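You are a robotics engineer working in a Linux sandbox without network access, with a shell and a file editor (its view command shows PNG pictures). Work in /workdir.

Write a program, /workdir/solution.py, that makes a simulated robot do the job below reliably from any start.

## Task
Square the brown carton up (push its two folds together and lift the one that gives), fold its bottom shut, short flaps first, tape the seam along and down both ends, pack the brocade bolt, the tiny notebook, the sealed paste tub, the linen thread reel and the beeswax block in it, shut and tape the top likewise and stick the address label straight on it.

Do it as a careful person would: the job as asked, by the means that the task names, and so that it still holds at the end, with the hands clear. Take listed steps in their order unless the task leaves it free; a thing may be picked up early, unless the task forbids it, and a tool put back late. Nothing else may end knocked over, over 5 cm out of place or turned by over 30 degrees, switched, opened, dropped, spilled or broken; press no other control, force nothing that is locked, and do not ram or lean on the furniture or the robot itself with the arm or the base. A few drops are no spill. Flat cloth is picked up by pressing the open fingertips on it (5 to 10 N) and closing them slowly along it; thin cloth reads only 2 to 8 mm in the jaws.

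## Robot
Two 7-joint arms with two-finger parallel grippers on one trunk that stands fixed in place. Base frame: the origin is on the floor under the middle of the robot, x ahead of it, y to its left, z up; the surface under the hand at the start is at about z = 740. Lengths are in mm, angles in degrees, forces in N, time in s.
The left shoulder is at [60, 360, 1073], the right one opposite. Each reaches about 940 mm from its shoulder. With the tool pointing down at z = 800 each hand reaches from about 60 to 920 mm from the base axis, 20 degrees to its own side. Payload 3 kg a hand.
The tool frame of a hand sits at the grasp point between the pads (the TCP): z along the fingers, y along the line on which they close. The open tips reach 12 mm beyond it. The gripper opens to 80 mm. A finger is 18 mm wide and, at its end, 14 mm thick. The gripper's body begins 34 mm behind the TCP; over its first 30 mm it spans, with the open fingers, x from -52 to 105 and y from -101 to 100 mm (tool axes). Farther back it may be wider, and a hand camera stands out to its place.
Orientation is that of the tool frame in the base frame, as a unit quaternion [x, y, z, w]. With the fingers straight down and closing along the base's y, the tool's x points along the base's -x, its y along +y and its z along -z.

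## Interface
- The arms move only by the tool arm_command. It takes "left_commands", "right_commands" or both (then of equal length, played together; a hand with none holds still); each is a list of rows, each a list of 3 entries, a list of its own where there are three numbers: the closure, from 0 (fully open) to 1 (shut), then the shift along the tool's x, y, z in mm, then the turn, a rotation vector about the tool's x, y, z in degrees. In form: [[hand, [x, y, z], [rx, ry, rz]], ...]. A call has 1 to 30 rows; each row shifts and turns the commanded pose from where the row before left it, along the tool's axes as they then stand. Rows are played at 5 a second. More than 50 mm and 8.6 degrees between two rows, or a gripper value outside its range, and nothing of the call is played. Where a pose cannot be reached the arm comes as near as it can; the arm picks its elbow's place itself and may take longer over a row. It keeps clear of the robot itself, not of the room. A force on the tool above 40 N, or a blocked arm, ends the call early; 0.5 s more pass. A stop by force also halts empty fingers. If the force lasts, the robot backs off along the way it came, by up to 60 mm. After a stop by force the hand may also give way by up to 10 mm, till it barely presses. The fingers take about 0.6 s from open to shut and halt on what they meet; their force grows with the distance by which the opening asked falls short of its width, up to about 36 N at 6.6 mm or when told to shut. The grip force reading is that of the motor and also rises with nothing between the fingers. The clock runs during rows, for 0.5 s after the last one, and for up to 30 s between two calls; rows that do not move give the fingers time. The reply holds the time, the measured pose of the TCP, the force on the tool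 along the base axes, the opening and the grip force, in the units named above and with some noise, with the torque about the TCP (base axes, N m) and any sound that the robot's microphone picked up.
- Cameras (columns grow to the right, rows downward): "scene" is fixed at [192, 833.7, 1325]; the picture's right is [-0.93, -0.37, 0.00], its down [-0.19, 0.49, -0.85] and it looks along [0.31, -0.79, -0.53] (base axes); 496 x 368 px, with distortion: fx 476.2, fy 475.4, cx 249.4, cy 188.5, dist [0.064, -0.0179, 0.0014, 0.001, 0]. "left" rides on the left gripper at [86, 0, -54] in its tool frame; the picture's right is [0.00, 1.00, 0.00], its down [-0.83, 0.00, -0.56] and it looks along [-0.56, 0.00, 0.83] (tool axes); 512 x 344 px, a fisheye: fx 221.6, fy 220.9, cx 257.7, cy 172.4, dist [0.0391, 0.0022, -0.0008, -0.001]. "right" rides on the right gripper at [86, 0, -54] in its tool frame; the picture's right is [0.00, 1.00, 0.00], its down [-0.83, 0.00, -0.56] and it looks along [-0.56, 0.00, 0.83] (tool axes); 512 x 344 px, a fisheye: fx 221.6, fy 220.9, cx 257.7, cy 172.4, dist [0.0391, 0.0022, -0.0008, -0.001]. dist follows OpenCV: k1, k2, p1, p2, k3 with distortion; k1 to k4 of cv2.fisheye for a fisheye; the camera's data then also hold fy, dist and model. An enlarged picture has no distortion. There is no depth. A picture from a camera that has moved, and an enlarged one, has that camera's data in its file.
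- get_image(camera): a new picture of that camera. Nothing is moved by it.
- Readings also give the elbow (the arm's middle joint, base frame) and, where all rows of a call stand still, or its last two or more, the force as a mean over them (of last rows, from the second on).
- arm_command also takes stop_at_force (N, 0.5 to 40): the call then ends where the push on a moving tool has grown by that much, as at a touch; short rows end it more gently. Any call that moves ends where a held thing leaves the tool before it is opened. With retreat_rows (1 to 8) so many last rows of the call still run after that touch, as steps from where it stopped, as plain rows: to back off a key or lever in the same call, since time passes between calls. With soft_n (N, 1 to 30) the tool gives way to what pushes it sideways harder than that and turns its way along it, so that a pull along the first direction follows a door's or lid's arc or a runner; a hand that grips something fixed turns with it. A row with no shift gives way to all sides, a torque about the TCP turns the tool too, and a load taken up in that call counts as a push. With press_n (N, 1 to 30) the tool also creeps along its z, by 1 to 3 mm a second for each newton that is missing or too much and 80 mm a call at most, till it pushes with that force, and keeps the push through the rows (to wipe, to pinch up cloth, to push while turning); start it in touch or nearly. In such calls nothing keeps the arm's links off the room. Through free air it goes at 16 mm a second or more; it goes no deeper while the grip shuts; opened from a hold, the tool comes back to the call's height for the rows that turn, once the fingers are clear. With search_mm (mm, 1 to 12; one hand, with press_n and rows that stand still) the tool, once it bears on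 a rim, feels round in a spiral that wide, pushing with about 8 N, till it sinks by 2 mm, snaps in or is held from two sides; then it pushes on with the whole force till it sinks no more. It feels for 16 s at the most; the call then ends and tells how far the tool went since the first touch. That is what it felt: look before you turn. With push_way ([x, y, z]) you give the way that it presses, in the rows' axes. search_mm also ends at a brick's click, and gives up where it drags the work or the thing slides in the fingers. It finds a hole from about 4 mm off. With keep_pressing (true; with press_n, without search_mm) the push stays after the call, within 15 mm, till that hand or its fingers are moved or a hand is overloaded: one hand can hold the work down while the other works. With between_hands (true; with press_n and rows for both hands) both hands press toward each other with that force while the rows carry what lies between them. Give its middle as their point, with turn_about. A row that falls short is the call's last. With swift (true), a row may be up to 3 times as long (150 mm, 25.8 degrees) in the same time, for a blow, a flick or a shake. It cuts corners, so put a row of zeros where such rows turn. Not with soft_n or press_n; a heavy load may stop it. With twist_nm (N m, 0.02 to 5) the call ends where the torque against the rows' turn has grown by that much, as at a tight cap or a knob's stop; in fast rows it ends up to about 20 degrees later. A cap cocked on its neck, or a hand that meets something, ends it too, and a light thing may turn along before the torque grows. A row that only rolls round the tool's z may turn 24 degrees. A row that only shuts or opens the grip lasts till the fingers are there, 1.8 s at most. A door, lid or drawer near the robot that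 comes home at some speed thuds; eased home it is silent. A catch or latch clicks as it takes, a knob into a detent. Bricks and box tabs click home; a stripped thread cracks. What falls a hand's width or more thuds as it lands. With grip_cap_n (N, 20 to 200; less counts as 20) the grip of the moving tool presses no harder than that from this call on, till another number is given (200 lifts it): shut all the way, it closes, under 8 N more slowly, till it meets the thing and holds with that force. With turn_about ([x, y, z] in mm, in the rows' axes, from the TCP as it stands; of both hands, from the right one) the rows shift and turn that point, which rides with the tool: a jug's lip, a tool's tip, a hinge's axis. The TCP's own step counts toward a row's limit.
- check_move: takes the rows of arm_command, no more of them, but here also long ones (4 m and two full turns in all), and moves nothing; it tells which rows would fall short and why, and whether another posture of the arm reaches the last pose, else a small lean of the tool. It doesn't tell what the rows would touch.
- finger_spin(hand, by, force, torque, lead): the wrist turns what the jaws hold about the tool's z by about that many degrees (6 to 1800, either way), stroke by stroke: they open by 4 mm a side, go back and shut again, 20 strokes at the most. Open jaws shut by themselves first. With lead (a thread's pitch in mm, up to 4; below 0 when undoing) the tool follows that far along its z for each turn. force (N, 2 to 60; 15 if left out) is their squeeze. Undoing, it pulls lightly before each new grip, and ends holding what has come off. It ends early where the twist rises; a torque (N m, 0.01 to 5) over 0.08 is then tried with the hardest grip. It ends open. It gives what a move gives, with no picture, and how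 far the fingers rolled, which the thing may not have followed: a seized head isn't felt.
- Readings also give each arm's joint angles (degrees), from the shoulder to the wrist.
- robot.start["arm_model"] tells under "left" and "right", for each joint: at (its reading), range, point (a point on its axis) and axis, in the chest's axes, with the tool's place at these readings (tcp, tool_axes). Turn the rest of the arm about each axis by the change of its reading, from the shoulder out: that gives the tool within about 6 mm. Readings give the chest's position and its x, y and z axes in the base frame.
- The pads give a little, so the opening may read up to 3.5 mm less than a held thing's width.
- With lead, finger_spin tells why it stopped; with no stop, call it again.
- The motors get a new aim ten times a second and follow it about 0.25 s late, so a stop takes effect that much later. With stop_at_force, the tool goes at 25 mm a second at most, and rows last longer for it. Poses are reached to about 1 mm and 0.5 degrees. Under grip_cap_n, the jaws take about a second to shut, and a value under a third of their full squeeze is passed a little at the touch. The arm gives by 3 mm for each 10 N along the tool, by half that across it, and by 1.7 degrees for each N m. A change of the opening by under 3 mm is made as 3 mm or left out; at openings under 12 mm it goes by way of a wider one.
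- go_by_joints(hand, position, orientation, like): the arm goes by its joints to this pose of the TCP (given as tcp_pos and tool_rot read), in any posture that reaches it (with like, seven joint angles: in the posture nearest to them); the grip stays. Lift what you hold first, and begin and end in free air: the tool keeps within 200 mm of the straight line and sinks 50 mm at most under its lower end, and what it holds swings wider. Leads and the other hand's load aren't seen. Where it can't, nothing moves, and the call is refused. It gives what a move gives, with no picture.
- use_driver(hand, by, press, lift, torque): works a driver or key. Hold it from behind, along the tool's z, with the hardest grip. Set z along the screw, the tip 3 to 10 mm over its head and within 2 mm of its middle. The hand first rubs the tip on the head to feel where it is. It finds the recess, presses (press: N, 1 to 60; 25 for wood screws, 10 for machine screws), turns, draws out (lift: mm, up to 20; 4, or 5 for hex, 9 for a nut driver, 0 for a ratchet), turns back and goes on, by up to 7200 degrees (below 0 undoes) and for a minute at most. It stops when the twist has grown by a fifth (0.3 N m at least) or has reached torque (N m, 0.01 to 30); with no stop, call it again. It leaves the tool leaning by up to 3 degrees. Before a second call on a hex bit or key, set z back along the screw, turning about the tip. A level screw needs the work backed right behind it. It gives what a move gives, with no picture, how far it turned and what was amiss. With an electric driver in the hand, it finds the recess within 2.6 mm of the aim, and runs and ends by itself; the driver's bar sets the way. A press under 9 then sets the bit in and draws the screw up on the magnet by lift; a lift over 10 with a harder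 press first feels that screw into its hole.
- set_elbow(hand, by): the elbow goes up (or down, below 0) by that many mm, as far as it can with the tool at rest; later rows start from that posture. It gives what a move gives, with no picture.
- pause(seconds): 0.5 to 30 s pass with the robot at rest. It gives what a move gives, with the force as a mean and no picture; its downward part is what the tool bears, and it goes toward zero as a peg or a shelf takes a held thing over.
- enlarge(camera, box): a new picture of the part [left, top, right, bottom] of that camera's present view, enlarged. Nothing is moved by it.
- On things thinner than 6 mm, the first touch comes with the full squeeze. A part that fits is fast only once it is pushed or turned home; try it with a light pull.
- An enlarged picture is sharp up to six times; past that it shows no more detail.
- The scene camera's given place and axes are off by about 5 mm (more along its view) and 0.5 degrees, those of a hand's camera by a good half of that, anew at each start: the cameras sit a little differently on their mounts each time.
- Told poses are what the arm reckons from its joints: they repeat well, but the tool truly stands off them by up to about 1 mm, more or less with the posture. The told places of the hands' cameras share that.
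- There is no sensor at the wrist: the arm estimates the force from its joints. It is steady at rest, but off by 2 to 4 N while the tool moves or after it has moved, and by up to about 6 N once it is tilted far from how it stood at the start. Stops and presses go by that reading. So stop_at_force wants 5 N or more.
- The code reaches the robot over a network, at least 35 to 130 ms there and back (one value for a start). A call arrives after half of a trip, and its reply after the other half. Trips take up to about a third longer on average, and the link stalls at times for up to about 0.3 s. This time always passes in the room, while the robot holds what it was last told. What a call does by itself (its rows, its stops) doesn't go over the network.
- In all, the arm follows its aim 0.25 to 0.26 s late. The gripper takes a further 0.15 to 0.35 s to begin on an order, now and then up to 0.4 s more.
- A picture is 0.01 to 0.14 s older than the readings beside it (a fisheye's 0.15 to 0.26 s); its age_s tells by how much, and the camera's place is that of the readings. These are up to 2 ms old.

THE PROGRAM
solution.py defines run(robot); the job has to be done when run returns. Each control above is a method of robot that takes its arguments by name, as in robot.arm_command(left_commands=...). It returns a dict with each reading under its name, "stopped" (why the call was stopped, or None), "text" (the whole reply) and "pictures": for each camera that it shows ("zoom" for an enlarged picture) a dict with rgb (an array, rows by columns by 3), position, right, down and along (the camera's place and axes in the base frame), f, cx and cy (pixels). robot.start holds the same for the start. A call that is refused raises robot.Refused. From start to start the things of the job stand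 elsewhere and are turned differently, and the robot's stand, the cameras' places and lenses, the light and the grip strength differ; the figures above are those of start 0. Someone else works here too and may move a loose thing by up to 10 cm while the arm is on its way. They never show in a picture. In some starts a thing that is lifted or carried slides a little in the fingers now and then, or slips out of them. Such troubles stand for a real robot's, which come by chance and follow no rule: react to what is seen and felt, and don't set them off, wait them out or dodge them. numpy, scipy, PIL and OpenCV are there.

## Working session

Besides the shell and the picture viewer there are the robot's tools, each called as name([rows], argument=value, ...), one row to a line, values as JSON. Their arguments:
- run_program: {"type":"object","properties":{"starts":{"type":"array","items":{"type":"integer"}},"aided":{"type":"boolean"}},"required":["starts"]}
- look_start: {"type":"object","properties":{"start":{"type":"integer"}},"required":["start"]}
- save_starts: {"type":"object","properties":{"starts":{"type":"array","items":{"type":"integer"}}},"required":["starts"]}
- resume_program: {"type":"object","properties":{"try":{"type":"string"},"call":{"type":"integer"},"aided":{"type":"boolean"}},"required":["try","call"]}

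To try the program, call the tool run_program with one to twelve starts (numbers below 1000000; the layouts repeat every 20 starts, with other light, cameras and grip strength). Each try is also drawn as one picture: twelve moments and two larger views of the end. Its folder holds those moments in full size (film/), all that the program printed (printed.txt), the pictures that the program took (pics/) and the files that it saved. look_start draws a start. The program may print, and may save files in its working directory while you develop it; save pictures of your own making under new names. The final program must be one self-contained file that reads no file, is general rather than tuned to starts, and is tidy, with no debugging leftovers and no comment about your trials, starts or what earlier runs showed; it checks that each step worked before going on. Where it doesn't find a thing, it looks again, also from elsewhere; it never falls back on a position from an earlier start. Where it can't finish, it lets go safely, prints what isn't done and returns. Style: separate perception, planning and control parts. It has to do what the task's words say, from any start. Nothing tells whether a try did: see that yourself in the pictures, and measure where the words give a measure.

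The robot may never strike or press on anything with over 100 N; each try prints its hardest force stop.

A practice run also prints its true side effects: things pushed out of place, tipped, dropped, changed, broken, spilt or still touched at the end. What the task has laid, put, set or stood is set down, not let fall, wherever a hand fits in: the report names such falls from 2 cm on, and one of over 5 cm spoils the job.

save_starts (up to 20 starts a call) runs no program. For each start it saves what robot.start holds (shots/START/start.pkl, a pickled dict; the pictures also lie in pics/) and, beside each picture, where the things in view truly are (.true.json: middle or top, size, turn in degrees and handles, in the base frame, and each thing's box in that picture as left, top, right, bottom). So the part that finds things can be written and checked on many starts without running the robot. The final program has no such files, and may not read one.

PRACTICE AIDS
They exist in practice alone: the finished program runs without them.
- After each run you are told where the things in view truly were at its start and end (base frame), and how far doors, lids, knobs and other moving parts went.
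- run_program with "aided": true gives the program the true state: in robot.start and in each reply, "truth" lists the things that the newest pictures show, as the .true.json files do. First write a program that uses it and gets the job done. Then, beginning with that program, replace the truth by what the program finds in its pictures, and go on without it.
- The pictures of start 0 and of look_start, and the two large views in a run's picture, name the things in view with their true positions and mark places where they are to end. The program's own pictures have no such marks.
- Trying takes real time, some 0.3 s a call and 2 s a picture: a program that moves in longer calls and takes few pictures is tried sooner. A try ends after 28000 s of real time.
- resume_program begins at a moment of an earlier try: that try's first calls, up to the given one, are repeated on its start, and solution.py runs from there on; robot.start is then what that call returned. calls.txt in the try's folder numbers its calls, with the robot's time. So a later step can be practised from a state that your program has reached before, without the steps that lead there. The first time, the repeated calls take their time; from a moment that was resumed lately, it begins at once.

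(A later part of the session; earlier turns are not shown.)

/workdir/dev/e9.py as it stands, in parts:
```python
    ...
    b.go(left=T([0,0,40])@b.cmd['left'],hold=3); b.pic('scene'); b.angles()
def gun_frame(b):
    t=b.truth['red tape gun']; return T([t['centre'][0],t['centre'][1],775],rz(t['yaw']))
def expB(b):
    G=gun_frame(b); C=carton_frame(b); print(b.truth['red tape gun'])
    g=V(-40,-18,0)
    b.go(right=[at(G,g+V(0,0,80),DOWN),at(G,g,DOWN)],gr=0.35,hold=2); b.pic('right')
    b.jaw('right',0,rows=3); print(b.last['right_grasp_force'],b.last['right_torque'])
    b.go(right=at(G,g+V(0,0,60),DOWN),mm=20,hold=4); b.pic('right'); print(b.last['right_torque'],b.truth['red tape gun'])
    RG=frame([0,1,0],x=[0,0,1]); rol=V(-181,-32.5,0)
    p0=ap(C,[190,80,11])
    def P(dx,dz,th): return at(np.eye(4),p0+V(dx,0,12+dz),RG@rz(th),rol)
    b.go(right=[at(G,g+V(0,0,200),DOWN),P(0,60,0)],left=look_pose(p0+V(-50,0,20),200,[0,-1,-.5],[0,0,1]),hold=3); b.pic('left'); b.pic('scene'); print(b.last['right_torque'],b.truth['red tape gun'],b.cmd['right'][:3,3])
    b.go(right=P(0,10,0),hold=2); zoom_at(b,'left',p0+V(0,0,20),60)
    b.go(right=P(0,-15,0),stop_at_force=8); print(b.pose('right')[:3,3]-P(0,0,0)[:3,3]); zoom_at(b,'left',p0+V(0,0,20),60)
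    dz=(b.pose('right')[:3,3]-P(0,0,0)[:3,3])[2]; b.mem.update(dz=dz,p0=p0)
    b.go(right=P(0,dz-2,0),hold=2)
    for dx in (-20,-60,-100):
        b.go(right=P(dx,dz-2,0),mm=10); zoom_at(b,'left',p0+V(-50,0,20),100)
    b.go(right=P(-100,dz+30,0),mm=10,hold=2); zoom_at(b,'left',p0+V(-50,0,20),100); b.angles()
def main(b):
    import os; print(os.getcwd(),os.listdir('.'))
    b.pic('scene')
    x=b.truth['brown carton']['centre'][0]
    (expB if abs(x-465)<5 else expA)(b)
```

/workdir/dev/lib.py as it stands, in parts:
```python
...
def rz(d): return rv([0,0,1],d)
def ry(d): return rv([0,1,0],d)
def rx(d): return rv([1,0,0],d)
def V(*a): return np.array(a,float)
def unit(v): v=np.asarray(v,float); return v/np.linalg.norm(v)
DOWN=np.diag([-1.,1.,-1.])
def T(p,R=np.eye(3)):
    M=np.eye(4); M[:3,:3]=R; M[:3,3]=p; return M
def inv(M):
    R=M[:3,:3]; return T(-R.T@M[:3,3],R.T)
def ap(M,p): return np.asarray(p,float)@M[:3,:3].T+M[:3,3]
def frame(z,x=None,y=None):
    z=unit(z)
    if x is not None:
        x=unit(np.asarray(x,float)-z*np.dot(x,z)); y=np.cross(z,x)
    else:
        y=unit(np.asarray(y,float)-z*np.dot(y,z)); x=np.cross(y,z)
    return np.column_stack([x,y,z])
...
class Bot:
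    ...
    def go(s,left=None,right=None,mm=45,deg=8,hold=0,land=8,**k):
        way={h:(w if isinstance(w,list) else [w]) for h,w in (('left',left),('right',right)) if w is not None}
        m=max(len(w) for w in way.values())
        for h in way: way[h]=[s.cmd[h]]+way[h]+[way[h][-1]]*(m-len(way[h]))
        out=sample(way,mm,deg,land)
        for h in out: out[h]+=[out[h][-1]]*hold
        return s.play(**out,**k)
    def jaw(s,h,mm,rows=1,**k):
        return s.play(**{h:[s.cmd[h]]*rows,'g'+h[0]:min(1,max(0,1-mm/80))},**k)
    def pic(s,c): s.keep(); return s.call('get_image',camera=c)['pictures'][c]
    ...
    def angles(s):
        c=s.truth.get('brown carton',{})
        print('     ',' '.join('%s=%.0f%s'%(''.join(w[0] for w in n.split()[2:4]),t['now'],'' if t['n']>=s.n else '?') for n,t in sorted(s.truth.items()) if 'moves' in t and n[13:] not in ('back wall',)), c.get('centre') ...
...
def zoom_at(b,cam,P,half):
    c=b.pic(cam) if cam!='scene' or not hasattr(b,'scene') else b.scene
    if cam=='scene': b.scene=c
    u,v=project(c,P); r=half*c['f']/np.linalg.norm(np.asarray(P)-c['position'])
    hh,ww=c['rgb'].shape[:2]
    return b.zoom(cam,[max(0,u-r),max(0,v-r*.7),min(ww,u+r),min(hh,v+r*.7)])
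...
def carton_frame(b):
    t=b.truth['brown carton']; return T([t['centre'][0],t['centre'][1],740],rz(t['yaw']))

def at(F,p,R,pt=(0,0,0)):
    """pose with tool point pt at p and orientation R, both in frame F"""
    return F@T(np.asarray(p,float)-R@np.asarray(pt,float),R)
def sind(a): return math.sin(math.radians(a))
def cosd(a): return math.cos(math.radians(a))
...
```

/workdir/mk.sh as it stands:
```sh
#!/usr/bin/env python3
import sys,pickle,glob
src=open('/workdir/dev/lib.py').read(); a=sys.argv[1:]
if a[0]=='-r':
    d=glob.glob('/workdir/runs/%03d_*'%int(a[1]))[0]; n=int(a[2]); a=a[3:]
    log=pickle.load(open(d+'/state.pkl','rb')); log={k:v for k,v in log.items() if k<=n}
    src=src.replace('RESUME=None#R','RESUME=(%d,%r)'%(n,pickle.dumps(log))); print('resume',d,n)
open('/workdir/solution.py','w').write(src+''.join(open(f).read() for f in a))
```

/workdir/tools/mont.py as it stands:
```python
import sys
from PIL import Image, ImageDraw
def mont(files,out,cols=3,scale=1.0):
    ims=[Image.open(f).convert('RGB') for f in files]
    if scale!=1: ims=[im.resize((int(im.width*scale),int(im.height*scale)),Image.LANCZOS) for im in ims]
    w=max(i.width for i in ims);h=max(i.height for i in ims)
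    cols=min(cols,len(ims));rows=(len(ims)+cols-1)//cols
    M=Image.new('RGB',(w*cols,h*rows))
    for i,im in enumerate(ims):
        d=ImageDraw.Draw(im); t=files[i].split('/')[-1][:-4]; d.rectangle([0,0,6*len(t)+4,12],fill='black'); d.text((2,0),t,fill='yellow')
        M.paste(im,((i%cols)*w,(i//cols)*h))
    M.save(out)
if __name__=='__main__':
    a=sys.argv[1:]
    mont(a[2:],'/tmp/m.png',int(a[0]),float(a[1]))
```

View /tmp/m.png

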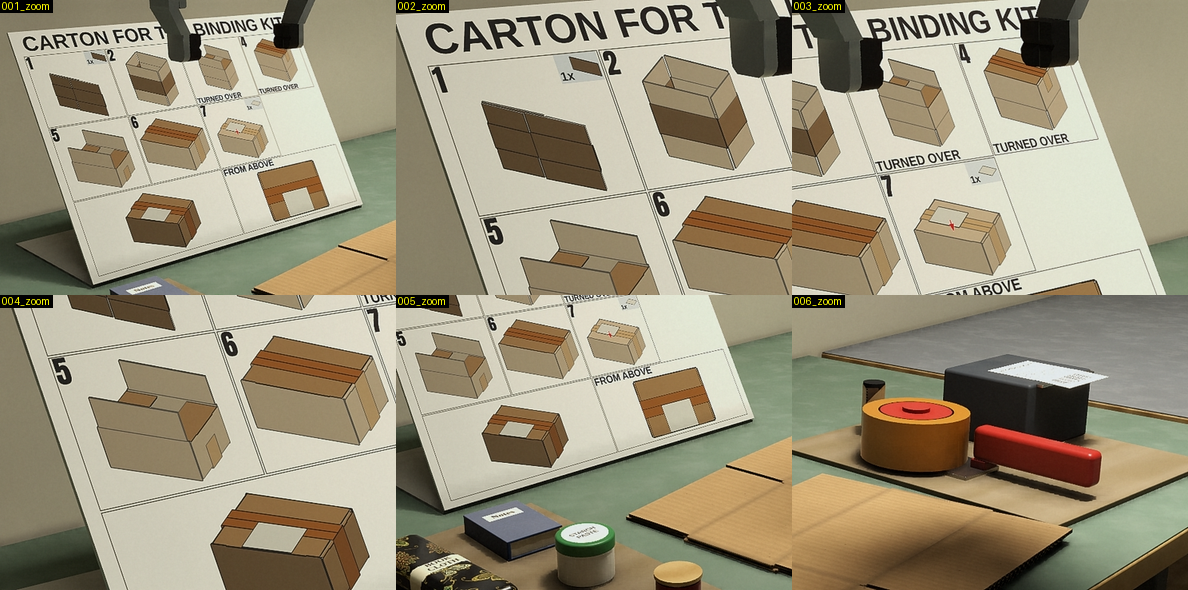

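```bash
cd /workdir; P=runs/011_start0/pics; python3 tools/mont.py 3 0.8 $P/003_right.png $P/007_right.png $P/013_left.png $P/0{14,18,22,25,29,32}_zoom.png; cat runs/011_start0/calls.txt | cut -c1-150 | head -40
```

```text
1 0.1 s get_image
2 3.6 s arm_command
3 3.7 s get_image
4 5.3 s arm_command
5 7.5 s arm_command
6 7.7 s get_image
7 11.7 s arm_command
8 11.8 s get_image
9 11.9 s get_image
10 16.6 s arm_command
11 16.7 s get_image
12 16.8 s enlarge
13 18.3 s arm_command
14 18.4 s get_image
15 18.6 s enlarge
16 19.8 s arm_command
17 21.0 s arm_command
18 21.2 s get_image
19 21.3 s enlarge
20 22.9 s arm_command
21 23.1 s get_image
22 23.2 s enlarge
23 24.8 s arm_command
24 25.0 s get_image
25 25.1 s enlarge
26 27.0 s arm_command
27 27.1 s get_image
28 27.2 s enlarge
```

View /tmp/m.png

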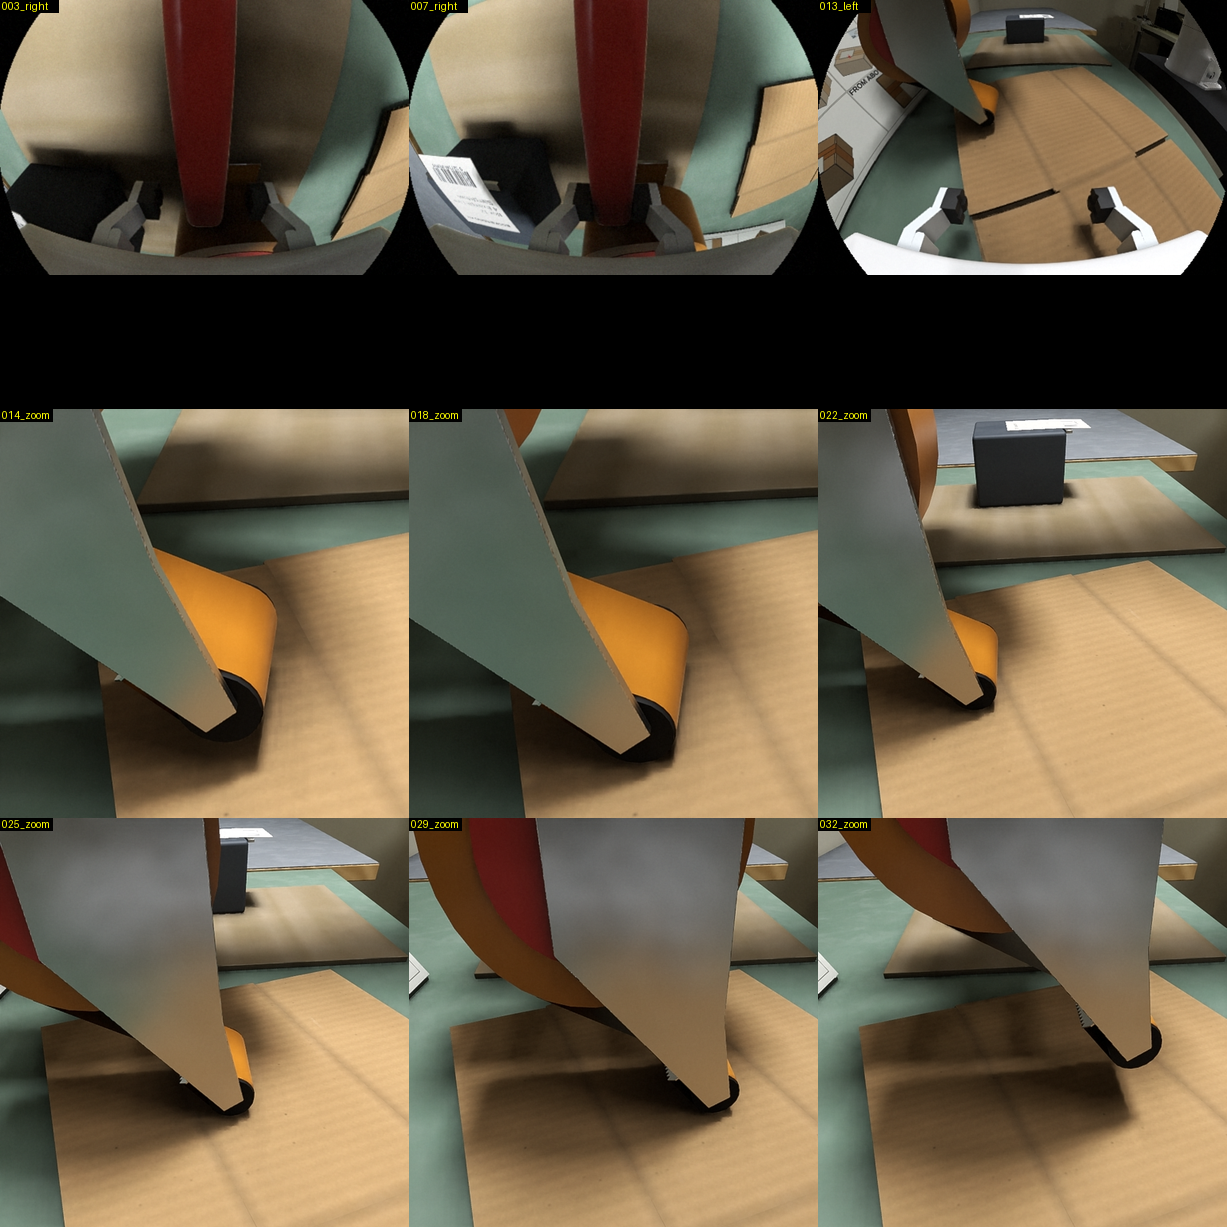

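```bash
cd /workdir; P=runs/011_start0/pics; python3 tools/mont.py 3 0.8 runs/003_start0/pics/0{03,05,07,11,13,16}_zoom.png
```

```text
(no output)
```

View /tmp/m.png

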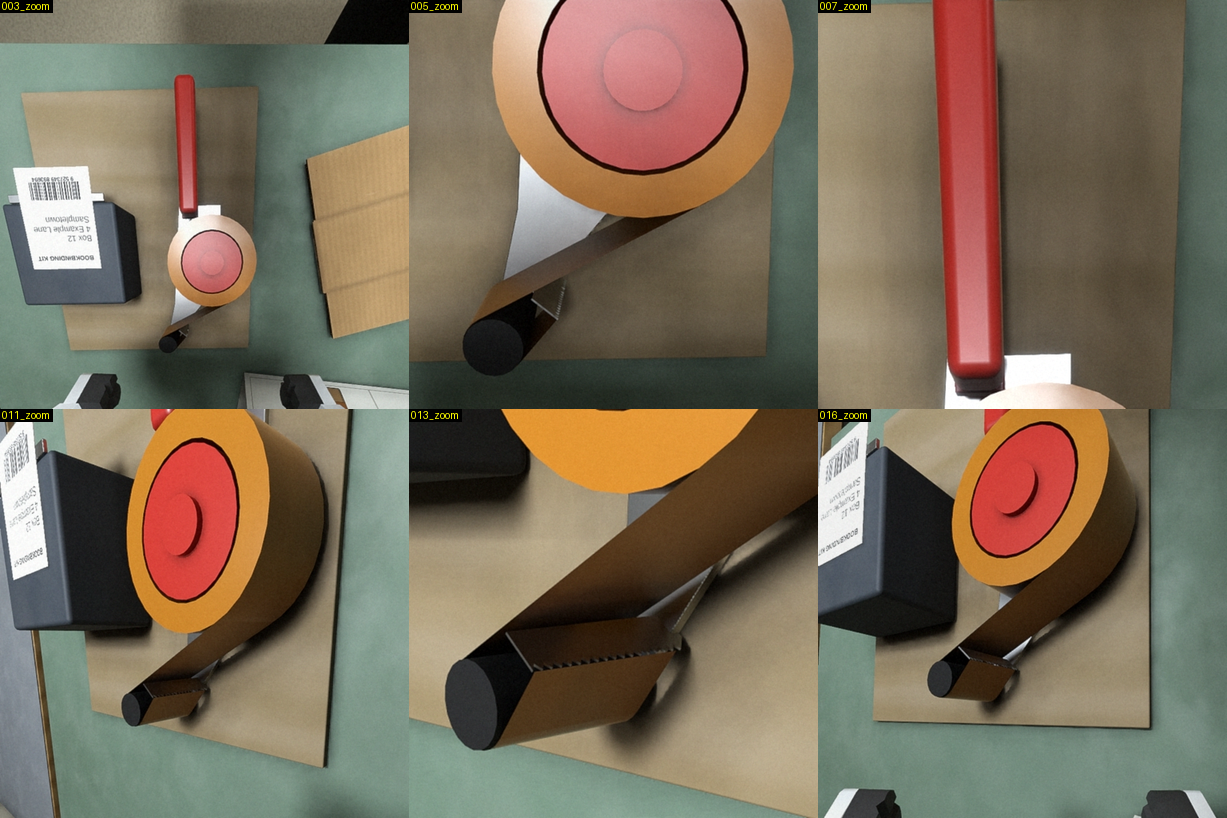

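```bash
cd /workdir; cat > dev/sq.py <<'E'
import os
START=int(os.getcwd().split('start')[-1])
RL=frame([0,0,-1],x=[-1,0,0]); RR=frame([0,0,-1],x=[1,0,0])
def square(b,end=90):
    C=carton_frame(b)
    def L(d,z=1.5): return at(C,[-110+d,0,z+3],RL,[-9,0,9])
    def Rr(a,uh,d,tilt,dz=0,pz=9):
        P=V(uh+220+150*cosd(a)+3*sind(a),0,3+150*sind(a)-3*cosd(a)); dg=unit(P-V(uh,0,0))
        return at(C,P-d*dg+V(0,0,dz),ry(-tilt)@RR,[-9,0,pz])
    b.go(left=[L(-15,100),L(-8,4),L(-3)],right=[Rr(2,-110,-15,0,100),Rr(2,-110,-8,0,5),Rr(2,-110,-3,0,2.5)],gl=1,gr=1,hold=1,quiet=True)
    b.go(left=[L(2.5),L(2.5),L(11),L(11),L(6),L(3)],right=[Rr(2,-110,2.5,0,2.5),Rr(5.5,-110,2.5,0,2.5),Rr(5.5,-110,11,0,2.5),Rr(11,-110,11,0,2.5),Rr(16,-110,6,2,2.5),Rr(20,-110,3,4,2.5)],mm=5); b.angles()
    if b.truth['brown carton left wall']['now']<10: return None
    def uh(a): return max(-110,-119+52-55/math.tan(math.radians(a))+3/sind(a))
    b.go(left=L(0,2),right=[Rr(16,-110,-8,6,2.5),Rr(12,-110,-8,8,0,0)],quiet=True)
    b.go(right=[Rr(12,-110,1,8,0,0)]+[Rr(a,uh(a),2,8+max(0,a-25)/65*22,0,0) for a in range(20,end+1,5)],hold=1); b.angles()
    return C@T([uh(90)+110,0,0])
def gun_frame(b):
    t=b.truth['red tape gun']; return T([t['centre'][0],t['centre'][1],775],rz(t['yaw']))
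E
python3 - <<'E'
s=open('/workdir/dev/e9.py').read()
s=s[:s.index('def gun_frame')]
s+='''
def expB(b):
    G=gun_frame(b); C=carton_frame(b)
    g=V(-90,-18,0)
    b.go(right=[at(G,g+V(0,0,80),DOWN),at(G,g,DOWN)],left=T([350,600,1050],DOWN),gr=0.35,hold=2)
    b.jaw('right',0,rows=3,quiet=True)
    b.go(right=at(G,g+V(0,0,200),DOWN),mm=30,hold=4); b.pic('right'); print(b.last['right_torque'],b.truth['red tape gun'])
    RG=frame([1,0,0],x=[0,0,1]); rol=V(-141+g[0],-32.5,0)
    def P(u,w,dz,th): return at(C,[u,w,11+12+dz],RG@rz(180)@rx(180)@rz(th),rol)
    RG=frame([-1,0,0],x=[0,0,1])
    def P(u,w,dz,th): return at(C,[u,w,11+12+dz],RG@rz(th),rol)
    b.go(right=[P(150,100,100,0),P(-35,100,60,0)],hold=3); b.pic('scene'); print(b.last['right_torque'],b.truth['red tape gun'])
    for u,th,dz in ((-35,0,-6),(-35,45,-6),(-35,-45,-6),(-35,0,-12),(100,-48,-6),(200,48,-6)):
        b.go(right=[P(u,90,30,th),P(u,90,5,th)],quiet=True)
        b.go(right=P(u,90,dz,th),mm=4,hold=3,tag=str((u,th,dz)))
        b.go(right=P(u,-90,dz,th),mm=15)
        b.go(right=P(u,-90,30,th),quiet=True); zoom_at(b,'scene',ap(C,[60,0,30]),220)
def main(b):
    b.pic('scene')
    (expB if START==0 else expA)(b)
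'''
open('/workdir/dev/e10.py','w').write(s)
E
./mk.sh dev/sq.py dev/e10.py
```

```text
(no output)
```

run_program(starts=[0,8], aided=true)

```text
start 0: the program ran to its end; ended at 73 s after 38 calls; force stops 2, the hardest at 119 N; side effects: kit gun is still touched; picture: runs/012_start0/film.png
truly, at the start (base frame, mm): brown carton middle [465.0, 8.0, 742.0], turned -73.0 degrees; brocade bolt middle [570.0, 407.0, 758.0], turned -61.0 degrees; brown carton inside top [422.0, -4.0, 818.0], turned -73.0 degrees; tiny notebook middle [654.0, 343.0, 755.0], turned -67.0 degrees; sealed paste tub middle [560.0, 295.0, 765.0], turned -63.0 degrees; linen thread reel middle [470.0, 242.0, 765.0], turned -63.0 degrees; beeswax block middle [448.0, 338.0, 756.0], turned -55.0 degrees; address label middle [503.0, -558.0, 821.0], turned -89.0 degrees; brown carton back wall middle [508.0, -135.0, 751.0], turned to 178.0 degrees (shut 90.0, open 0.0); brown carton back top flap middle [593.0, -110.0, 751.0], turned to 0.0 degrees (shut 90.0, open 0.0); brown carton back bottom flap middle [423.0, -161.0, 751.0], turned to 0.0 degrees (shut 90.0, open 0.0); red tape gun middle [510.0, -405.0, 775.0], turned 1.0 degrees; goods board middle [533.0, 337.0, 743.0], turned -63.0 degrees; brown carton front top flap middle [550.0, 34.0, 742.0], turned to 0.0 degrees (shut 90.0, open 0.0); carton leaflet middle [843.0, -137.0, 873.0], turned -96.0 degrees; brown carton left wall middle [455.0, 42.0, 748.0], turned to 2.0 degrees (shut 90.0, open 0.0)
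truly, at the end (base frame, mm): brown carton middle [383.0, 18.0, 742.0], turned -82.0 degrees; brocade bolt middle [570.0, 407.0, 758.0], turned -61.0 degrees; brown carton inside top [339.0, 12.0, 819.0], turned -82.0 degrees; tiny notebook middle [654.0, 343.0, 755.0], turned -67.0 degrees; sealed paste tub middle [560.0, 295.0, 765.0], turned -63.0 degrees; linen thread reel middle [470.0, 242.0, 765.0], turned -63.0 degrees; beeswax block middle [448.0, 338.0, 756.0], turned -55.0 degrees; red tape gun middle [565.0, -116.0, 864.0], turned 154.0 degrees; brown carton back top flap middle [491.0, -119.0, 751.0], turned to 0.5 degrees (shut 90.0, open 0.0); brown carton back wall middle [403.0, -131.0, 751.0], turned to 178.0 degrees (shut 90.0, open 0.0); carton leaflet middle [904.0, -144.0, 873.0], turned -90.0 degrees; brown carton front top flap middle [471.0, 29.0, 742.0], turned to -0.0 degrees (shut 90.0, open 0.0); brown carton left top flap middle [463.0, 64.0, 748.0], turned to 0.0 degrees (shut 90.0, open 0.0); brown carton back bottom flap middle [315.0, -143.0, 751.0], turned to 0.0 degrees (shut 90.0, open 0.0); brown carton left wall middle [378.0, 52.0, 748.0], turned to 2.0 degrees (shut 90.0, open 0.0); taping board middle [513.0, -480.0, 743.0], turned -89.0 degrees
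truly, parts that move: brown carton back wall turns from 90 (shut) to 0 (open) degrees: 178 at the start, 178 to 178 on the way, 178 at the end; brown carton back top flap turns from 90 (shut) to 0 (open) degrees: 0 at the start, 0 to 0.6 on the way, 0.5 at the end; brown carton back bottom flap turns from 90 (shut) to 0 (open) degrees: 0 at the start, 0 to 0 on the way, 0 at the end; brown carton front top flap turns from 90 (shut) to 0 (open) degrees: 0 at the start, 0 to 0 on the way, -0 at the end; brown carton left wall turns from 90 (shut) to 0 (open) degrees: 2 at the start, 2 to 2 on the way, 2 at the end; brown carton front bottom flap turns from 90 (shut) to 0 (open) degrees: 0 at the start, 0 to 0 on the way, 0 at the end; brown carton right bottom flap turns from 90 (shut) to 0 (open) degrees: -0 at the start, -0 to 0.1 on the way, 0.1 at the end; brown carton right wall turns from 90 (shut) to 0 (open) degrees: 2 at the start, 2 to 2 on the way, 2 at the end
#2  t=4 |L e(-0 0 0) F(-0 -0 -1) o80 |R e(0 0 0) F(-0 -0 -1) o52
#4  t=9 |L e(-0 0 0) F(-1 0 -1) o80 |R e(0 0 1) F(0 -0 -6) o22
[0.04, 0.37, -0.04] {'name': 'red tape gun', 'centre': [488.0, -406.0, 912.0], 'size': [307.0, 125.0, 58.0], 'yaw': 1.0, 'tilt': 42, 'foot_top_z': [788.0, 1037.0], 'handles': [[419.0, -425.0, 975.0]], 'n': 5}
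#6  t=15 |L e(-0 0 0) F(0 1 -0) o80 |R e(-1 1 0) F(-1 0 -3) o22
[-0.43, -0.07, -0.21] {'name': 'red tape gun', 'centre': [580.0, 146.0, 986.0], 'size': [307.0, 125.0, 58.0], 'yaw': 107.0, 'tilt': 132, 'foot_top_z': [852.0, 1120.0], 'handles': [[581.0, 81.0, 1055.0]], 'n': 7}
#9 (-35, 0, -6) t=19 |L e(-0 0 0) F(-0 1 -1) o80 |R e(-0 1 0) F(-2 -1 -2) o22
#10  t=22 |L e(-0 0 0) F(1 0 -1) o80 |R e(1 0 0) F(-2 -2 -2) o22
#15 (-35, 45, -6) t=28 |L e(-1 -0 -0) F(0 0 -2) o80 |R e(1 1 -0) F(-1 -1 -5) o22
#16  t=32 |L e(-0 -0 -0) F(0 2 -1) o80 |R e(1 1 0) F(-1 -2 -3) o22
#20 (-35, -45, -6) t=39 |L e(-0 -0 -0) F(1 0 0) o80 |R e(1 1 1) F(-0 -2 -4) o22
#21  t=42 |L e(-0 -0 -0) F(1 0 -1) o80 |R e(2 1 0) F(-1 -2 -2) o22
#25 (-35, 0, -12) t=49 |L e(-0 0 -0) F(-0 1 0) o80 |R e(1 1 0) F(-1 -1 -3) o22
#26  t=52 |L e(-0 -0 -0) F(0 -0 -0) o80 |R e(2 1 0) F(0 1 -4) o22
#30 (100, -48, -6) t=58 |L e(-0 -0 -0) F(1 1 -0) o80 |R e(3 1 0) F(-1 -0 -3) o22
#31  t=61 |L e(-0 -0 -0) F(1 1 -0) o80 |R e(2 1 1) F(-0 0 -5) o22
#34  t=66 |L e(-0 -1 0) F(1 -2 -0) o80 |R e(-28 0 27) F(-2 -2 -2) o22 STOP:stopped in row 14 (right hand): the force on the tool passed its limit at 119 N (the readings are from after the stop); the commanded pose is now the measured one
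#35 (200, 48, -6) t=68 |L e(-1 -0 0) F(0 -1 -1) o80 |R e(-9 8 38) F(-4 1 -3) o22 STOP:stopped in row 7 (right hand): the force on the tool passed its limit at 52 N (the readings are from after the stop); the commanded pose is now the measured one
#36  t=72 |L e(-0 -0 -0) F(1 1 -0) o80 |R e(2 -2 6) F(2 -1 7) o22
real 176 s, began at 234

start 8: the program ran to its end; ended at 48 s after 21 calls; force stops 0; side effects: none; picture: runs/012_start8/film.png
truly, at the start (base frame, mm): brown carton middle [559.0, 103.0, 742.0], turned -85.0 degrees; brocade bolt middle [663.0, 420.0, 758.0], turned -89.0 degrees; brown carton inside top [514.0, 99.0, 818.0], turned -85.0 degrees; tiny notebook middle [707.0, 324.0, 755.0], turned -95.0 degrees; sealed paste tub middle [602.0, 326.0, 765.0], turned -91.0 degrees; linen thread reel middle [496.0, 323.0, 765.0], turned -91.0 degrees; beeswax block middle [523.0, 418.0, 756.0], turned -83.0 degrees; address label middle [614.0, -414.0, 821.0], turned -95.0 degrees; brown carton back bottom flap middle [482.0, -54.0, 751.0], turned to 0.0 degrees (shut 90.0, open 0.0); brown carton right bottom flap middle [489.0, -89.0, 744.0], turned to -0.0 degrees (shut 90.0, open 0.0); brown carton back wall middle [571.0, -47.0, 751.0], turned to 178.0 degrees (shut 90.0, open 0.0); goods board middle [597.0, 376.0, 743.0], turned -91.0 degrees; brown carton front bottom flap middle [470.0, 96.0, 742.0], turned to 0.0 degrees (shut 90.0, open 0.0); brown carton back top flap middle [659.0, -40.0, 751.0], turned to 0.0 degrees (shut 90.0, open 0.0); brown carton left bottom flap middle [471.0, 131.0, 748.0], turned to 0.0 degrees (shut 90.0, open 0.0); brown carton left wall middle [556.0, 138.0, 748.0], turned to 2.0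 degrees (shut 90.0, open 0.0)
truly, at the end (base frame, mm): brown carton middle [558.0, 102.0, 742.0], turned -85.0 degrees; brocade bolt middle [663.0, 420.0, 758.0], turned -89.0 degrees; brown carton inside top [513.0, 98.0, 818.0], turned -85.0 degrees; tiny notebook middle [707.0, 324.0, 755.0], turned -95.0 degrees; sealed paste tub middle [602.0, 326.0, 765.0], turned -91.0 degrees; linen thread reel middle [496.0, 323.0, 765.0], turned -91.0 degrees; beeswax block middle [523.0, 418.0, 756.0], turned -83.0 degrees; address label middle [614.0, -414.0, 821.0], turned -95.0 degrees; brown carton back bottom flap middle [481.0, -55.0, 751.0], turned to 0.0 degrees (shut 90.0, open 0.0); brown carton right bottom flap middle [488.0, -89.0, 744.0], turned to -0.0 degrees (shut 90.0, open 0.0); brown carton back wall middle [570.0, -47.0, 751.0], turned to 177.9 degrees (shut 90.0, open 0.0); brown carton left wall middle [555.0, 137.0, 748.0], turned to 2.1 degrees (shut 90.0, open 0.0); brown carton front bottom flap middle [469.0, 95.0, 742.0], turned to 0.0 degrees (shut 90.0, open 0.0); brown carton left bottom flap middle [470.0, 130.0, 748.0], turned to 0.0 degrees (shut 90.0, open 0.0); brown carton left top flap middle [640.0, 144.0, 748.0], turned to 0.0 degrees (shut 90.0, open 0.0); brown carton front top flap middle [646.0, 109.0, 742.0], turned to 0.0 degrees (shut 90.0, open 0.0)
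truly, parts that move: brown carton back bottom flap turns from 90 (shut) to 0 (open) degrees: 0 at the start, 0 to 0 on the way, 0 at the end; brown carton right bottom flap turns from 90 (shut) to 0 (open) degrees: -0 at the start, -0 to -0 on the way, -0 at the end; brown carton back wall turns from 90 (shut) to 0 (open) degrees: 178 at the start, 160.8 to 178 on the way, 177.9 at the end; brown carton front bottom flap turns from 90 (shut) to 0 (open) degrees: 0 at the start, 0 to 0 on the way, 0 at the end; brown carton back top flap turns from 90 (shut) to 0 (open) degrees: 0 at the start, 0 to 0 on the way, 0 at the end; brown carton left bottom flap turns from 90 (shut) to 0 (open) degrees: 0 at the start, 0 to 0 on the way, 0 at the end; brown carton left wall turns from 90 (shut) to 0 (open) degrees: 2 at the start, 2 to 19.2 on the way, 2.1 at the end; brown carton left top flap turns from 90 (shut) to 0 (open) degrees: 0 at the start, 0 to 0 on the way, 0 at the end
#3  t=8 |L e(-1 3 -1) F(-0 6 2) o0 |R e(0 -4 -1) F(-0 -6 -0) o0
      bb=0? bt=-0 fb=0? ft=0 lb=0 lt=-0 lw=19 rb=-0 [558.0, 102.0, 743.0] -85.0 1
#5  t=14 |L e(-0 0 -0) F(0 -1 1) o0 |R e(0 1 -0) F(-1 2 -0) o0
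      bb=0? bt=0 fb=0 ft=0 lb=0 lt=0 lw=2 rb=-0? [558.0, 102.0, 742.0] -85.0 0
      bb=0? bt=0 fb=0 ft=0 lb=0 lt=0 lw=2 rb=-0? [558.0, 102.0, 742.0] -85.0 0
#7  t=18 |L e(-0 -0 -1) F(1 2 1) o48 |R e(0 0 -0) F(-2 0 -0) o0
      bb=0 bt=0 fb=0? ft=0 lb=0 lt=0 lw=2 rb=-0 [558.0, 102.0, 742.0] -85.0 0
#8  t=19 |L e(-0 -0 -1) F(1 2 1) o48 |R e(0 0 -0) F(-2 0 -0) o0
      bb=0 bt=0 fb=0? ft=0 lb=0 lt=0 lw=2 rb=-0 [558.0, 102.0, 742.0] -85.0 0
#9  t=24 |L e(-0 0 -0) F(1 1 1) o48 |R e(-1 -1 -1) F(-1 2 0) o0
      bb=0 bt=0? fb=0 ft=0 lb=0 lt=0 lw=2 rb=-0 [558.0, 102.0, 742.0] -85.0 0
#11 30 t=25 |L e(-0 0 -1) F(2 2 1) o48 |R e(-0 -0 -0) F(-0 -0 -1) o0
      bb=0 bt=0? fb=0 ft=0 lb=0 lt=0 lw=2 rb=-0 [558.0, 102.0, 742.0] -85.0 0
      bb=0 bt=0? fb=0 ft=0 lb=0 lt=0 lw=2 rb=-0 [558.0, 102.0, 742.0] -85.0 0
#13 60 t=28 |L e(-0 0 -1) F(2 1 1) o48 |R e(-0 -0 -1) F(-1 2 1) o0
      bb=0 bt=0? fb=0 ft=0 lb=0 lt=0 lw=2 rb=-0 [558.0, 102.0, 742.0] -85.0 0
      bb=0 bt=0? fb=0 ft=0 lb=0 lt=0 lw=2 rb=-0 [558.0, 102.0, 742.0] -85.0 0
#15 90 t=33 |L e(-0 0 -1) F(2 1 1) o48 |R e(-0 -0 -0) F(0 1 -1) o0
      bb=0 bt=0? fb=0 ft=0 lb=0 lt=0 lw=2 rb=-0 [558.0, 102.0, 742.0] -85.0 0
      bb=0 bt=0? fb=0 ft=0 lb=0 lt=0 lw=2 rb=-0 [558.0, 102.0, 742.0] -85.0 0
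#17 120 t=40 |L e(-0 0 -1) F(1 1 2) o48 |R e(-0 -0 0) F(1 3 -1) o0
      bb=0 bt=0 fb=0 ft=0? lb=0 lt=0 lw=2 rb=-0 [558.0, 102.0, 742.0] -85.0 0
      bb=0 bt=0? fb=0 ft=0 lb=0 lt=0 lw=2 rb=-0 [558.0, 102.0, 742.0] -85.0 0
#19  t=46 |L e(-0 0 -1) F(1 1 1) o48 |R e(-1 -0 0) F(-0 2 -0) o0
      bb=0 bt=0? fb=0 ft=0 lb=0 lt=0 lw=2 rb=-0 [558.0, 102.0, 742.0] -85.0 0
#20  t=47 |L e(-0 0 -1) F(1 -1 0) o48 |R e(-1 -0 0) F(0 2 -0) o0
      bb=0 bt=0? fb=0 ft=0 lb=0 lt=0 lw=2 rb=-0 [558.0, 102.0, 742.0] -85.0 0
real 73 s, began at 236
```

```bash
cd /workdir
python3 - <<'E'
s=open('/workdir/dev/sq.py').read()
a=s.index("    b.go(left=[L(2.5)"); e=s.index("    return C@T([uh(90)")
s=s[:a]+'''    b.go(left=[L(2.5),L(2.5),L(11),L(11),L(7),L(5)],right=[Rr(2,-110,2.5,0,2.5),Rr(5.5,-110,2.5,0,2.5),Rr(5.5,-110,11,0,2.5),Rr(11,-110,11,0,2.5),Rr(16,-110,7,3,1.5),Rr(20,-110,6,6,1)],mm=5); b.angles()
    if b.truth['brown carton left wall']['now']<10: return None
    def uh(a): return max(-110,-119+52-55/math.tan(math.radians(a))+3/sind(a))
    b.go(left=L(4),right=[Rr(a,-110,6,a*.4,0,9-(a-20)*.2) for a in (25,30,35,40,45)]); b.angles()
    b.go(left=L(0,2),right=[Rr(a,uh(a),3,8+max(0,a-25)/65*22,0,2) for a in range(50,end+1,5)],hold=1); b.angles()
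    if b.truth['brown carton left wall']['now']<70: return None
'''+s[e:]
open('/workdir/dev/sq.py','w').write(s)
s=open('/workdir/dev/e10.py').read()
s=s[:s.index('def expB')]+'''
def expB(b):
    G=gun_frame(b); C=carton_frame(b)
    g=V(-36,-18,12)
    b.go(right=[at(G,g+V(0,0,80),DOWN),at(G,g,DOWN)],left=T([350,600,1050],DOWN),gr=0.35,hold=2,land=4)
    b.jaw('right',0,rows=3,quiet=True)
    b.go(right=at(G,g+V(0,0,200),DOWN),mm=30,hold=2); b.pic('right'); t=b.truth['red tape gun']; print(b.last['right_torque'],b.last['right_grasp_force'],t['tilt'])
    if t['tilt']>3: return
    rol=V(-141+g[0],-32.5,g[2])
    RG=frame([-1,0,0],x=[0,0,1])
    def P(u,w,dz,th): return at(C,[u,w,8+12+dz],RG@rz(th),rol)
    b.go(right=[P(150,50,100,0),P(-35,50,60,0)],hold=1)
    for u,th,dz in ((-35,0,-4),(-35,-40,-6),(-35,0,-10),(-35,25,-5),(-35,48,-6),(-35,56,-6)):
        b.go(right=[P(u,45,30,th),P(u,45,5,th)],quiet=True)
        r=b.go(right=P(u,45,dz,th),mm=4,hold=3,tag=str((u,th,dz)))
        if r['stopped']: return
        r=b.go(right=P(u,-90,dz,th),mm=15); print(r['right_torque'])
        b.go(right=P(u,-90,30,th),quiet=True); zoom_at(b,'scene',ap(C,[0,0,30]),170)
def main(b):
    b.pic('scene')
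    (expB if START==17 else expA)(b)
'''
open('/workdir/dev/e10.py','w').write(s)
E
./mk.sh dev/sq.py dev/e10.py
python3 - <<'E'
import json,sys
sys.path.insert(0,'/workdir/dev')
from lib import *
for s in range(20):
    t={}
    for c in ('scene','left','right'):
        d=json.load(open(f'/workdir/shots/{s}/pics/000_{c}.true.json'))
        d=d if isinstance(d,list) else d.get('things',d)
        t.update({x['name']:x for x in d})
    g=t.get('red tape gun'); l=t.get('address label'); tb=t.get('taping board'); C=t['brown carton']
    if g and l:
        G=T(g['centre'],rz(g['yaw'])); print(s,ap(inv(G),l['centre']),l['yaw']-g['yaw'],ap(inv(G),tb['centre']) if tb else '')
E
```

```text
0 [  -9.7 -152.9   46. ] -90.0 
1 [ -11. -154.   46.] -90.0 
2 [ -10.7 -153.5   46. ] -90.0 
3 [  -9.7 -153.9   46. ] -90.0 
5 [  -9.1 -153.5   46. ] -90.0 
7 [ -10.3 -154.2   46. ] -90.0 
13 [  -9.7 -153.4   46. ] -90.0 
14 [ -10.1 -153.7   46. ] -90.0 
16 [  -9.8 -153.7   46. ] -90.0 [  1.1 -75.2 -32. ]
17 [ -11.3 -154.    46. ] -90.0 [  1.2 -75.9 -32. ]
```

run_program(starts=[17,8], aided=true)

```text
start 17: the program ran to its end; ended at 59 s after 34 calls; force stops 1, the hardest at 41 N; side effects: kit gun is still touched; picture: runs/013_start17/film.png
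truly, at the start (base frame, mm): brown carton middle [500.0, 23.0, 742.0], turned -74.0 degrees; brocade bolt middle [589.0, 264.0, 758.0], turned 92.0 degrees; brown carton inside top [457.0, 11.0, 818.0], turned -74.0 degrees; tiny notebook middle [544.0, 359.0, 755.0], turned 86.0 degrees; sealed paste tub middle [649.0, 359.0, 765.0], turned 90.0 degrees; linen thread reel middle [754.0, 364.0, 765.0], turned 90.0 degrees; beeswax block middle [729.0, 269.0, 756.0], turned 98.0 degrees; address label middle [575.0, -508.0, 821.0], turned -78.0 degrees; brown carton right wall middle [551.0, -155.0, 744.0], turned to 2.0 degrees (shut 90.0, open 0.0); red tape gun middle [554.0, -355.0, 775.0], turned 12.0 degrees; brown carton back top flap middle [627.0, -96.0, 751.0], turned to 0.0 degrees (shut 90.0, open 0.0); brown carton back wall middle [541.0, -121.0, 751.0], turned to 178.0 degrees (shut 90.0, open 0.0); brown carton right bottom flap middle [470.0, -178.0, 744.0], turned to -0.0 degrees (shut 90.0, open 0.0); brown carton back bottom flap middle [456.0, -145.0, 751.0], turned to 0.0 degrees (shut 90.0, open 0.0); taping board middle [571.0, -429.0, 743.0], turned -78.0 degrees; carton leaflet middle [915.0, -75.0, 873.0], turned -94.0 degrees
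truly, at the end (base frame, mm): brown carton middle [385.0, -41.0, 742.0], turned -54.0 degrees; brocade bolt middle [589.0, 264.0, 758.0], turned 92.0 degrees; brown carton inside top [348.0, -67.0, 818.0], turned -54.0 degrees; tiny notebook middle [544.0, 359.0, 755.0], turned 86.0 degrees; sealed paste tub middle [649.0, 359.0, 765.0], turned 90.0 degrees; linen thread reel middle [754.0, 364.0, 765.0], turned 90.0 degrees; beeswax block middle [729.0, 269.0, 756.0], turned 98.0 degrees; address label middle [575.0, -516.0, 821.0], turned -76.0 degrees; red tape gun middle [679.0, 110.0, 821.0], turned -163.0 degrees; goods board middle [654.0, 309.0, 743.0], turned 90.0 degrees; carton leaflet middle [915.0, -75.0, 873.0], turned -94.0 degrees; brown carton front top flap middle [457.0, 11.0, 742.0], turned to -0.0 degrees (shut 90.0, open 0.0); brown carton back top flap middle [544.0, -111.0, 751.0], turned to 0.0 degrees (shut 90.0, open 0.0); brown carton left top flap middle [433.0, 37.0, 748.0], turned to 0.4 degrees (shut 90.0, open 0.0); brown carton back wall middle [472.0, -163.0, 751.0], turned to 178.0 degrees (shut 90.0, open 0.0); brown carton left wall middle [364.0, -12.0, 748.0], turned to 2.0 degrees (shut 90.0, open 0.0)
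truly, parts that move: brown carton right wall turns from 90 (shut) to 0 (open) degrees: 2 at the start, 2 to 2 on the way, 2 at the end; brown carton back top flap turns from 90 (shut) to 0 (open) degrees: 0 at the start, 0 to 0 on the way, 0 at the end; brown carton back wall turns from 90 (shut) to 0 (open) degrees: 178 at the start, 178 to 178 on the way, 178 at the end; brown carton right bottom flap turns from 90 (shut) to 0 (open) degrees: -0 at the start, -0 to -0 on the way, -0 at the end; brown carton back bottom flap turns from 90 (shut) to 0 (open) degrees: 0 at the start, 0 to 0 on the way, 0 at the end; brown carton left top flap turns from 90 (shut) to 0 (open) degrees: 0 at the start, 0 to 0.6 on the way, 0.4 at the end; brown carton front top flap turns from 90 (shut) to 0 (open) degrees: 0 at the start, 0 to 0 on the way, -0 at the end; brown carton left wall turns from 90 (shut) to 0 (open) degrees: 2 at the start, 2 to 2 on the way, 2 at the end
#2  t=4 |L e(-0 -0 0) F(0 -0 0) o80 |R e(-0 -0 0) F(-1 1 0) o52
#4  t=8 |L e(-0 -0 0) F(0 -1 0) o80 |R e(-0 -0 0) F(-0 0 -5) o22
[-0.13, -0.03, -0.01] 39.5 0
#6  t=14 |L e(-0 -0 0) F(-1 -0 -0) o80 |R e(-0 -0 0) F(1 -1 -5) o22
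#8 (-35, 0, -4) t=17 |L e(-0 -0 0) F(-0 -0 0) o80 |R e(1 1 7) F(1 -0 13) o22
#9  t=20 |L e(-0 -0 0) F(-0 -0 0) o80 |R e(0 1 6) F(1 -1 16) o22
[-0.34, 0.33, -0.01]
#14 (-35, -40, -6) t=26 |L e(-0 -0 0) F(-0 -1 0) o80 |R e(0 1 5) F(-1 -0 11) o22
#15  t=28 |L e(-0 -0 0) F(-0 -1 0) o80 |R e(1 0 4) F(2 -2 8) o22
[0.14, -1.06, -0.03]
#19 (-35, 0, -10) t=35 |L e(-1 -0 0) F(0 -1 -0) o80 |R e(2 2 13) F(2 -2 25) o22
#20  t=37 |L e(-0 -0 0) F(0 -1 -1) o80 |R e(2 2 12) F(3 1 29) o22
[-0.08, 0.64, 0.0]
#24 (-35, 25, -5) t=43 |L e(-0 -0 0) F(0 -1 -1) o80 |R e(-0 0 4) F(-0 0 6) o22
#25  t=46 |L e(-0 -0 0) F(0 -1 -2) o80 |R e(-0 1 3) F(0 -0 6) o22
[-0.26, 1.11, 0.0]
#29 (-35, 48, -6) t=51 |L e(-1 -0 0) F(0 -2 -0) o80 |R e(2 0 14) F(2 -3 22) o22
#30  t=54 |L e(-0 0 0) F(-0 -2 1) o80 |R e(4 4 14) F(8 4 27) o22
[-0.23, 0.2, -0.18]
#34 (-35, 56, -6) t=59 |L e(-0 0 0) F(-0 -1 0) o80 |R e(7 1 28) F(-2 -2 2) o22 STOP:stopped in row 4 (right hand): the force on the tool passed its limit at 41 N (the readings are from after the stop); the commanded pose is now the measured one
real 146 s, began at 547

start 8: the program ran to its end; ended at 13 s after 5 calls; force stops 0; side effects: none; picture: runs/013_start8/film.png
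truly, at the start (base frame, mm): brown carton middle [559.0, 103.0, 742.0], turned -85.0 degrees; brocade bolt middle [663.0, 420.0, 758.0], turned -89.0 degrees; brown carton inside top [514.0, 99.0, 818.0], turned -85.0 degrees; tiny notebook middle [707.0, 324.0, 755.0], turned -95.0 degrees; sealed paste tub middle [602.0, 326.0, 765.0], turned -91.0 degrees; linen thread reel middle [496.0, 323.0, 765.0], turned -91.0 degrees; beeswax block middle [523.0, 418.0, 756.0], turned -83.0 degrees; address label middle [614.0, -414.0, 821.0], turned -95.0 degrees; brown carton back bottom flap middle [482.0, -54.0, 751.0], turned to 0.0 degrees (shut 90.0, open 0.0); brown carton right bottom flap middle [489.0, -89.0, 744.0], turned to -0.0 degrees (shut 90.0, open 0.0); brown carton back wall middle [571.0, -47.0, 751.0], turned to 178.0 degrees (shut 90.0, open 0.0); goods board middle [597.0, 376.0, 743.0], turned -91.0 degrees; brown carton front bottom flap middle [470.0, 96.0, 742.0], turned to 0.0 degrees (shut 90.0, open 0.0); brown carton back top flap middle [659.0, -40.0, 751.0], turned to 0.0 degrees (shut 90.0, open 0.0); brown carton left bottom flap middle [471.0, 131.0, 748.0], turned to 0.0 degrees (shut 90.0, open 0.0); brown carton left wall middle [556.0, 138.0, 748.0], turned to 2.0 degrees (shut 90.0, open 0.0)
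truly, at the end (base frame, mm): brown carton middle [559.0, 102.0, 742.0], turned -85.0 degrees; brocade bolt middle [663.0, 420.0, 758.0], turned -89.0 degrees; brown carton inside top [514.0, 98.0, 818.0], turned -85.0 degrees; tiny notebook middle [707.0, 324.0, 755.0], turned -95.0 degrees; sealed paste tub middle [602.0, 326.0, 765.0], turned -91.0 degrees; linen thread reel middle [496.0, 323.0, 765.0], turned -91.0 degrees; beeswax block middle [523.0, 418.0, 756.0], turned -83.0 degrees; address label middle [614.0, -414.0, 821.0], turned -95.0 degrees; brown carton left wall middle [555.0, 139.0, 763.0], turned to 13.4 degrees (shut 90.0, open 0.0); brown carton back wall middle [571.0, -44.0, 780.0], turned to 166.6 degrees (shut 90.0, open 0.0); brown carton left top flap middle [640.0, 146.0, 763.0], turned to 0.0 degrees (shut 90.0, open 0.0); brown carton left bottom flap middle [471.0, 132.0, 763.0], turned to 0.0 degrees (shut 90.0, open 0.0); brown carton back top flap middle [660.0, -36.0, 780.0], turned to 0.0 degrees (shut 90.0, open 0.0); brown carton back bottom flap middle [483.0, -51.0, 780.0], turned to 0.0 degrees (shut 90.0, open 0.0); brown carton front top flap middle [647.0, 109.0, 742.0], turned to 0.0 degrees (shut 90.0, open 0.0); brown carton front bottom flap middle [470.0, 94.0, 742.0], turned to 0.0 degrees (shut 90.0, open 0.0)
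truly, parts that move: brown carton back bottom flap turns from 90 (shut) to 0 (open) degrees: 0 at the start, 0 to 0 on the way, 0 at the end; brown carton right bottom flap turns from 90 (shut) to 0 (open) degrees: -0 at the start, -0 to -0 on the way, -0 at the end; brown carton back wall turns from 90 (shut) to 0 (open) degrees: 178 at the start, 139.3 to 178 on the way, 166.6 at the end; brown carton front bottom flap turns from 90 (shut) to 0 (open) degrees: 0 at the start, 0 to 0 on the way, 0 at the end; brown carton back top flap turns from 90 (shut) to 0 (open) degrees: 0 at the start, 0 to 0 on the way, 0 at the end; brown carton left bottom flap turns from 90 (shut) to 0 (open) degrees: 0 at the start, 0 to 0 on the way, 0 at the end; brown carton left wall turns from 90 (shut) to 0 (open) degrees: 2 at the start, 2 to 40.7 on the way, 13.4 at the end; brown carton left top flap turns from 90 (shut) to 0 (open) degrees: 0 at the start, 0 to 0 on the way, 0 at the end
#3  t=8 |L e(-0 6 -1) F(-1 11 1) o0 |R e(1 -6 -0) F(-0 -14 1) o0
      bb=0 bt=0 fb=0? lb=0 lt=0 lw=17 rb=-0 [559.0, 103.0, 742.0] -85.0 0
#4  t=10 |L e(-1 6 -1) F(-1 13 1) o0 |R e(2 -8 4) F(1 -18 12) o0
      bb=0 bt=0 fb=0? ft=0 lb=0 lt=0 lw=41 rb=-0 [558.0, 104.0, 742.0] -85.0 0
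#5  t=13 |L e(-0 0 -0) F(0 -0 1) o0 |R e(-0 -0 -0) F(-1 1 -1) o0
      bb=0 bt=0 fb=0 ft=0 lb=0 lt=0 lw=13 rb=-0? [559.0, 102.0, 742.0] -85.0 0
real 33 s, began at 551
```

```bash
cd /workdir; ls runs/013_start17/pics/*zoom.png; python3 tools/mont.py 3 0.8 runs/013_start17/pics/*zoom.png
```

```text
runs/013_start17/pics/015_zoom.png
runs/013_start17/pics/021_zoom.png
runs/013_start17/pics/027_zoom.png
runs/013_start17/pics/034_zoom.png
runs/013_start17/pics/040_zoom.png
```

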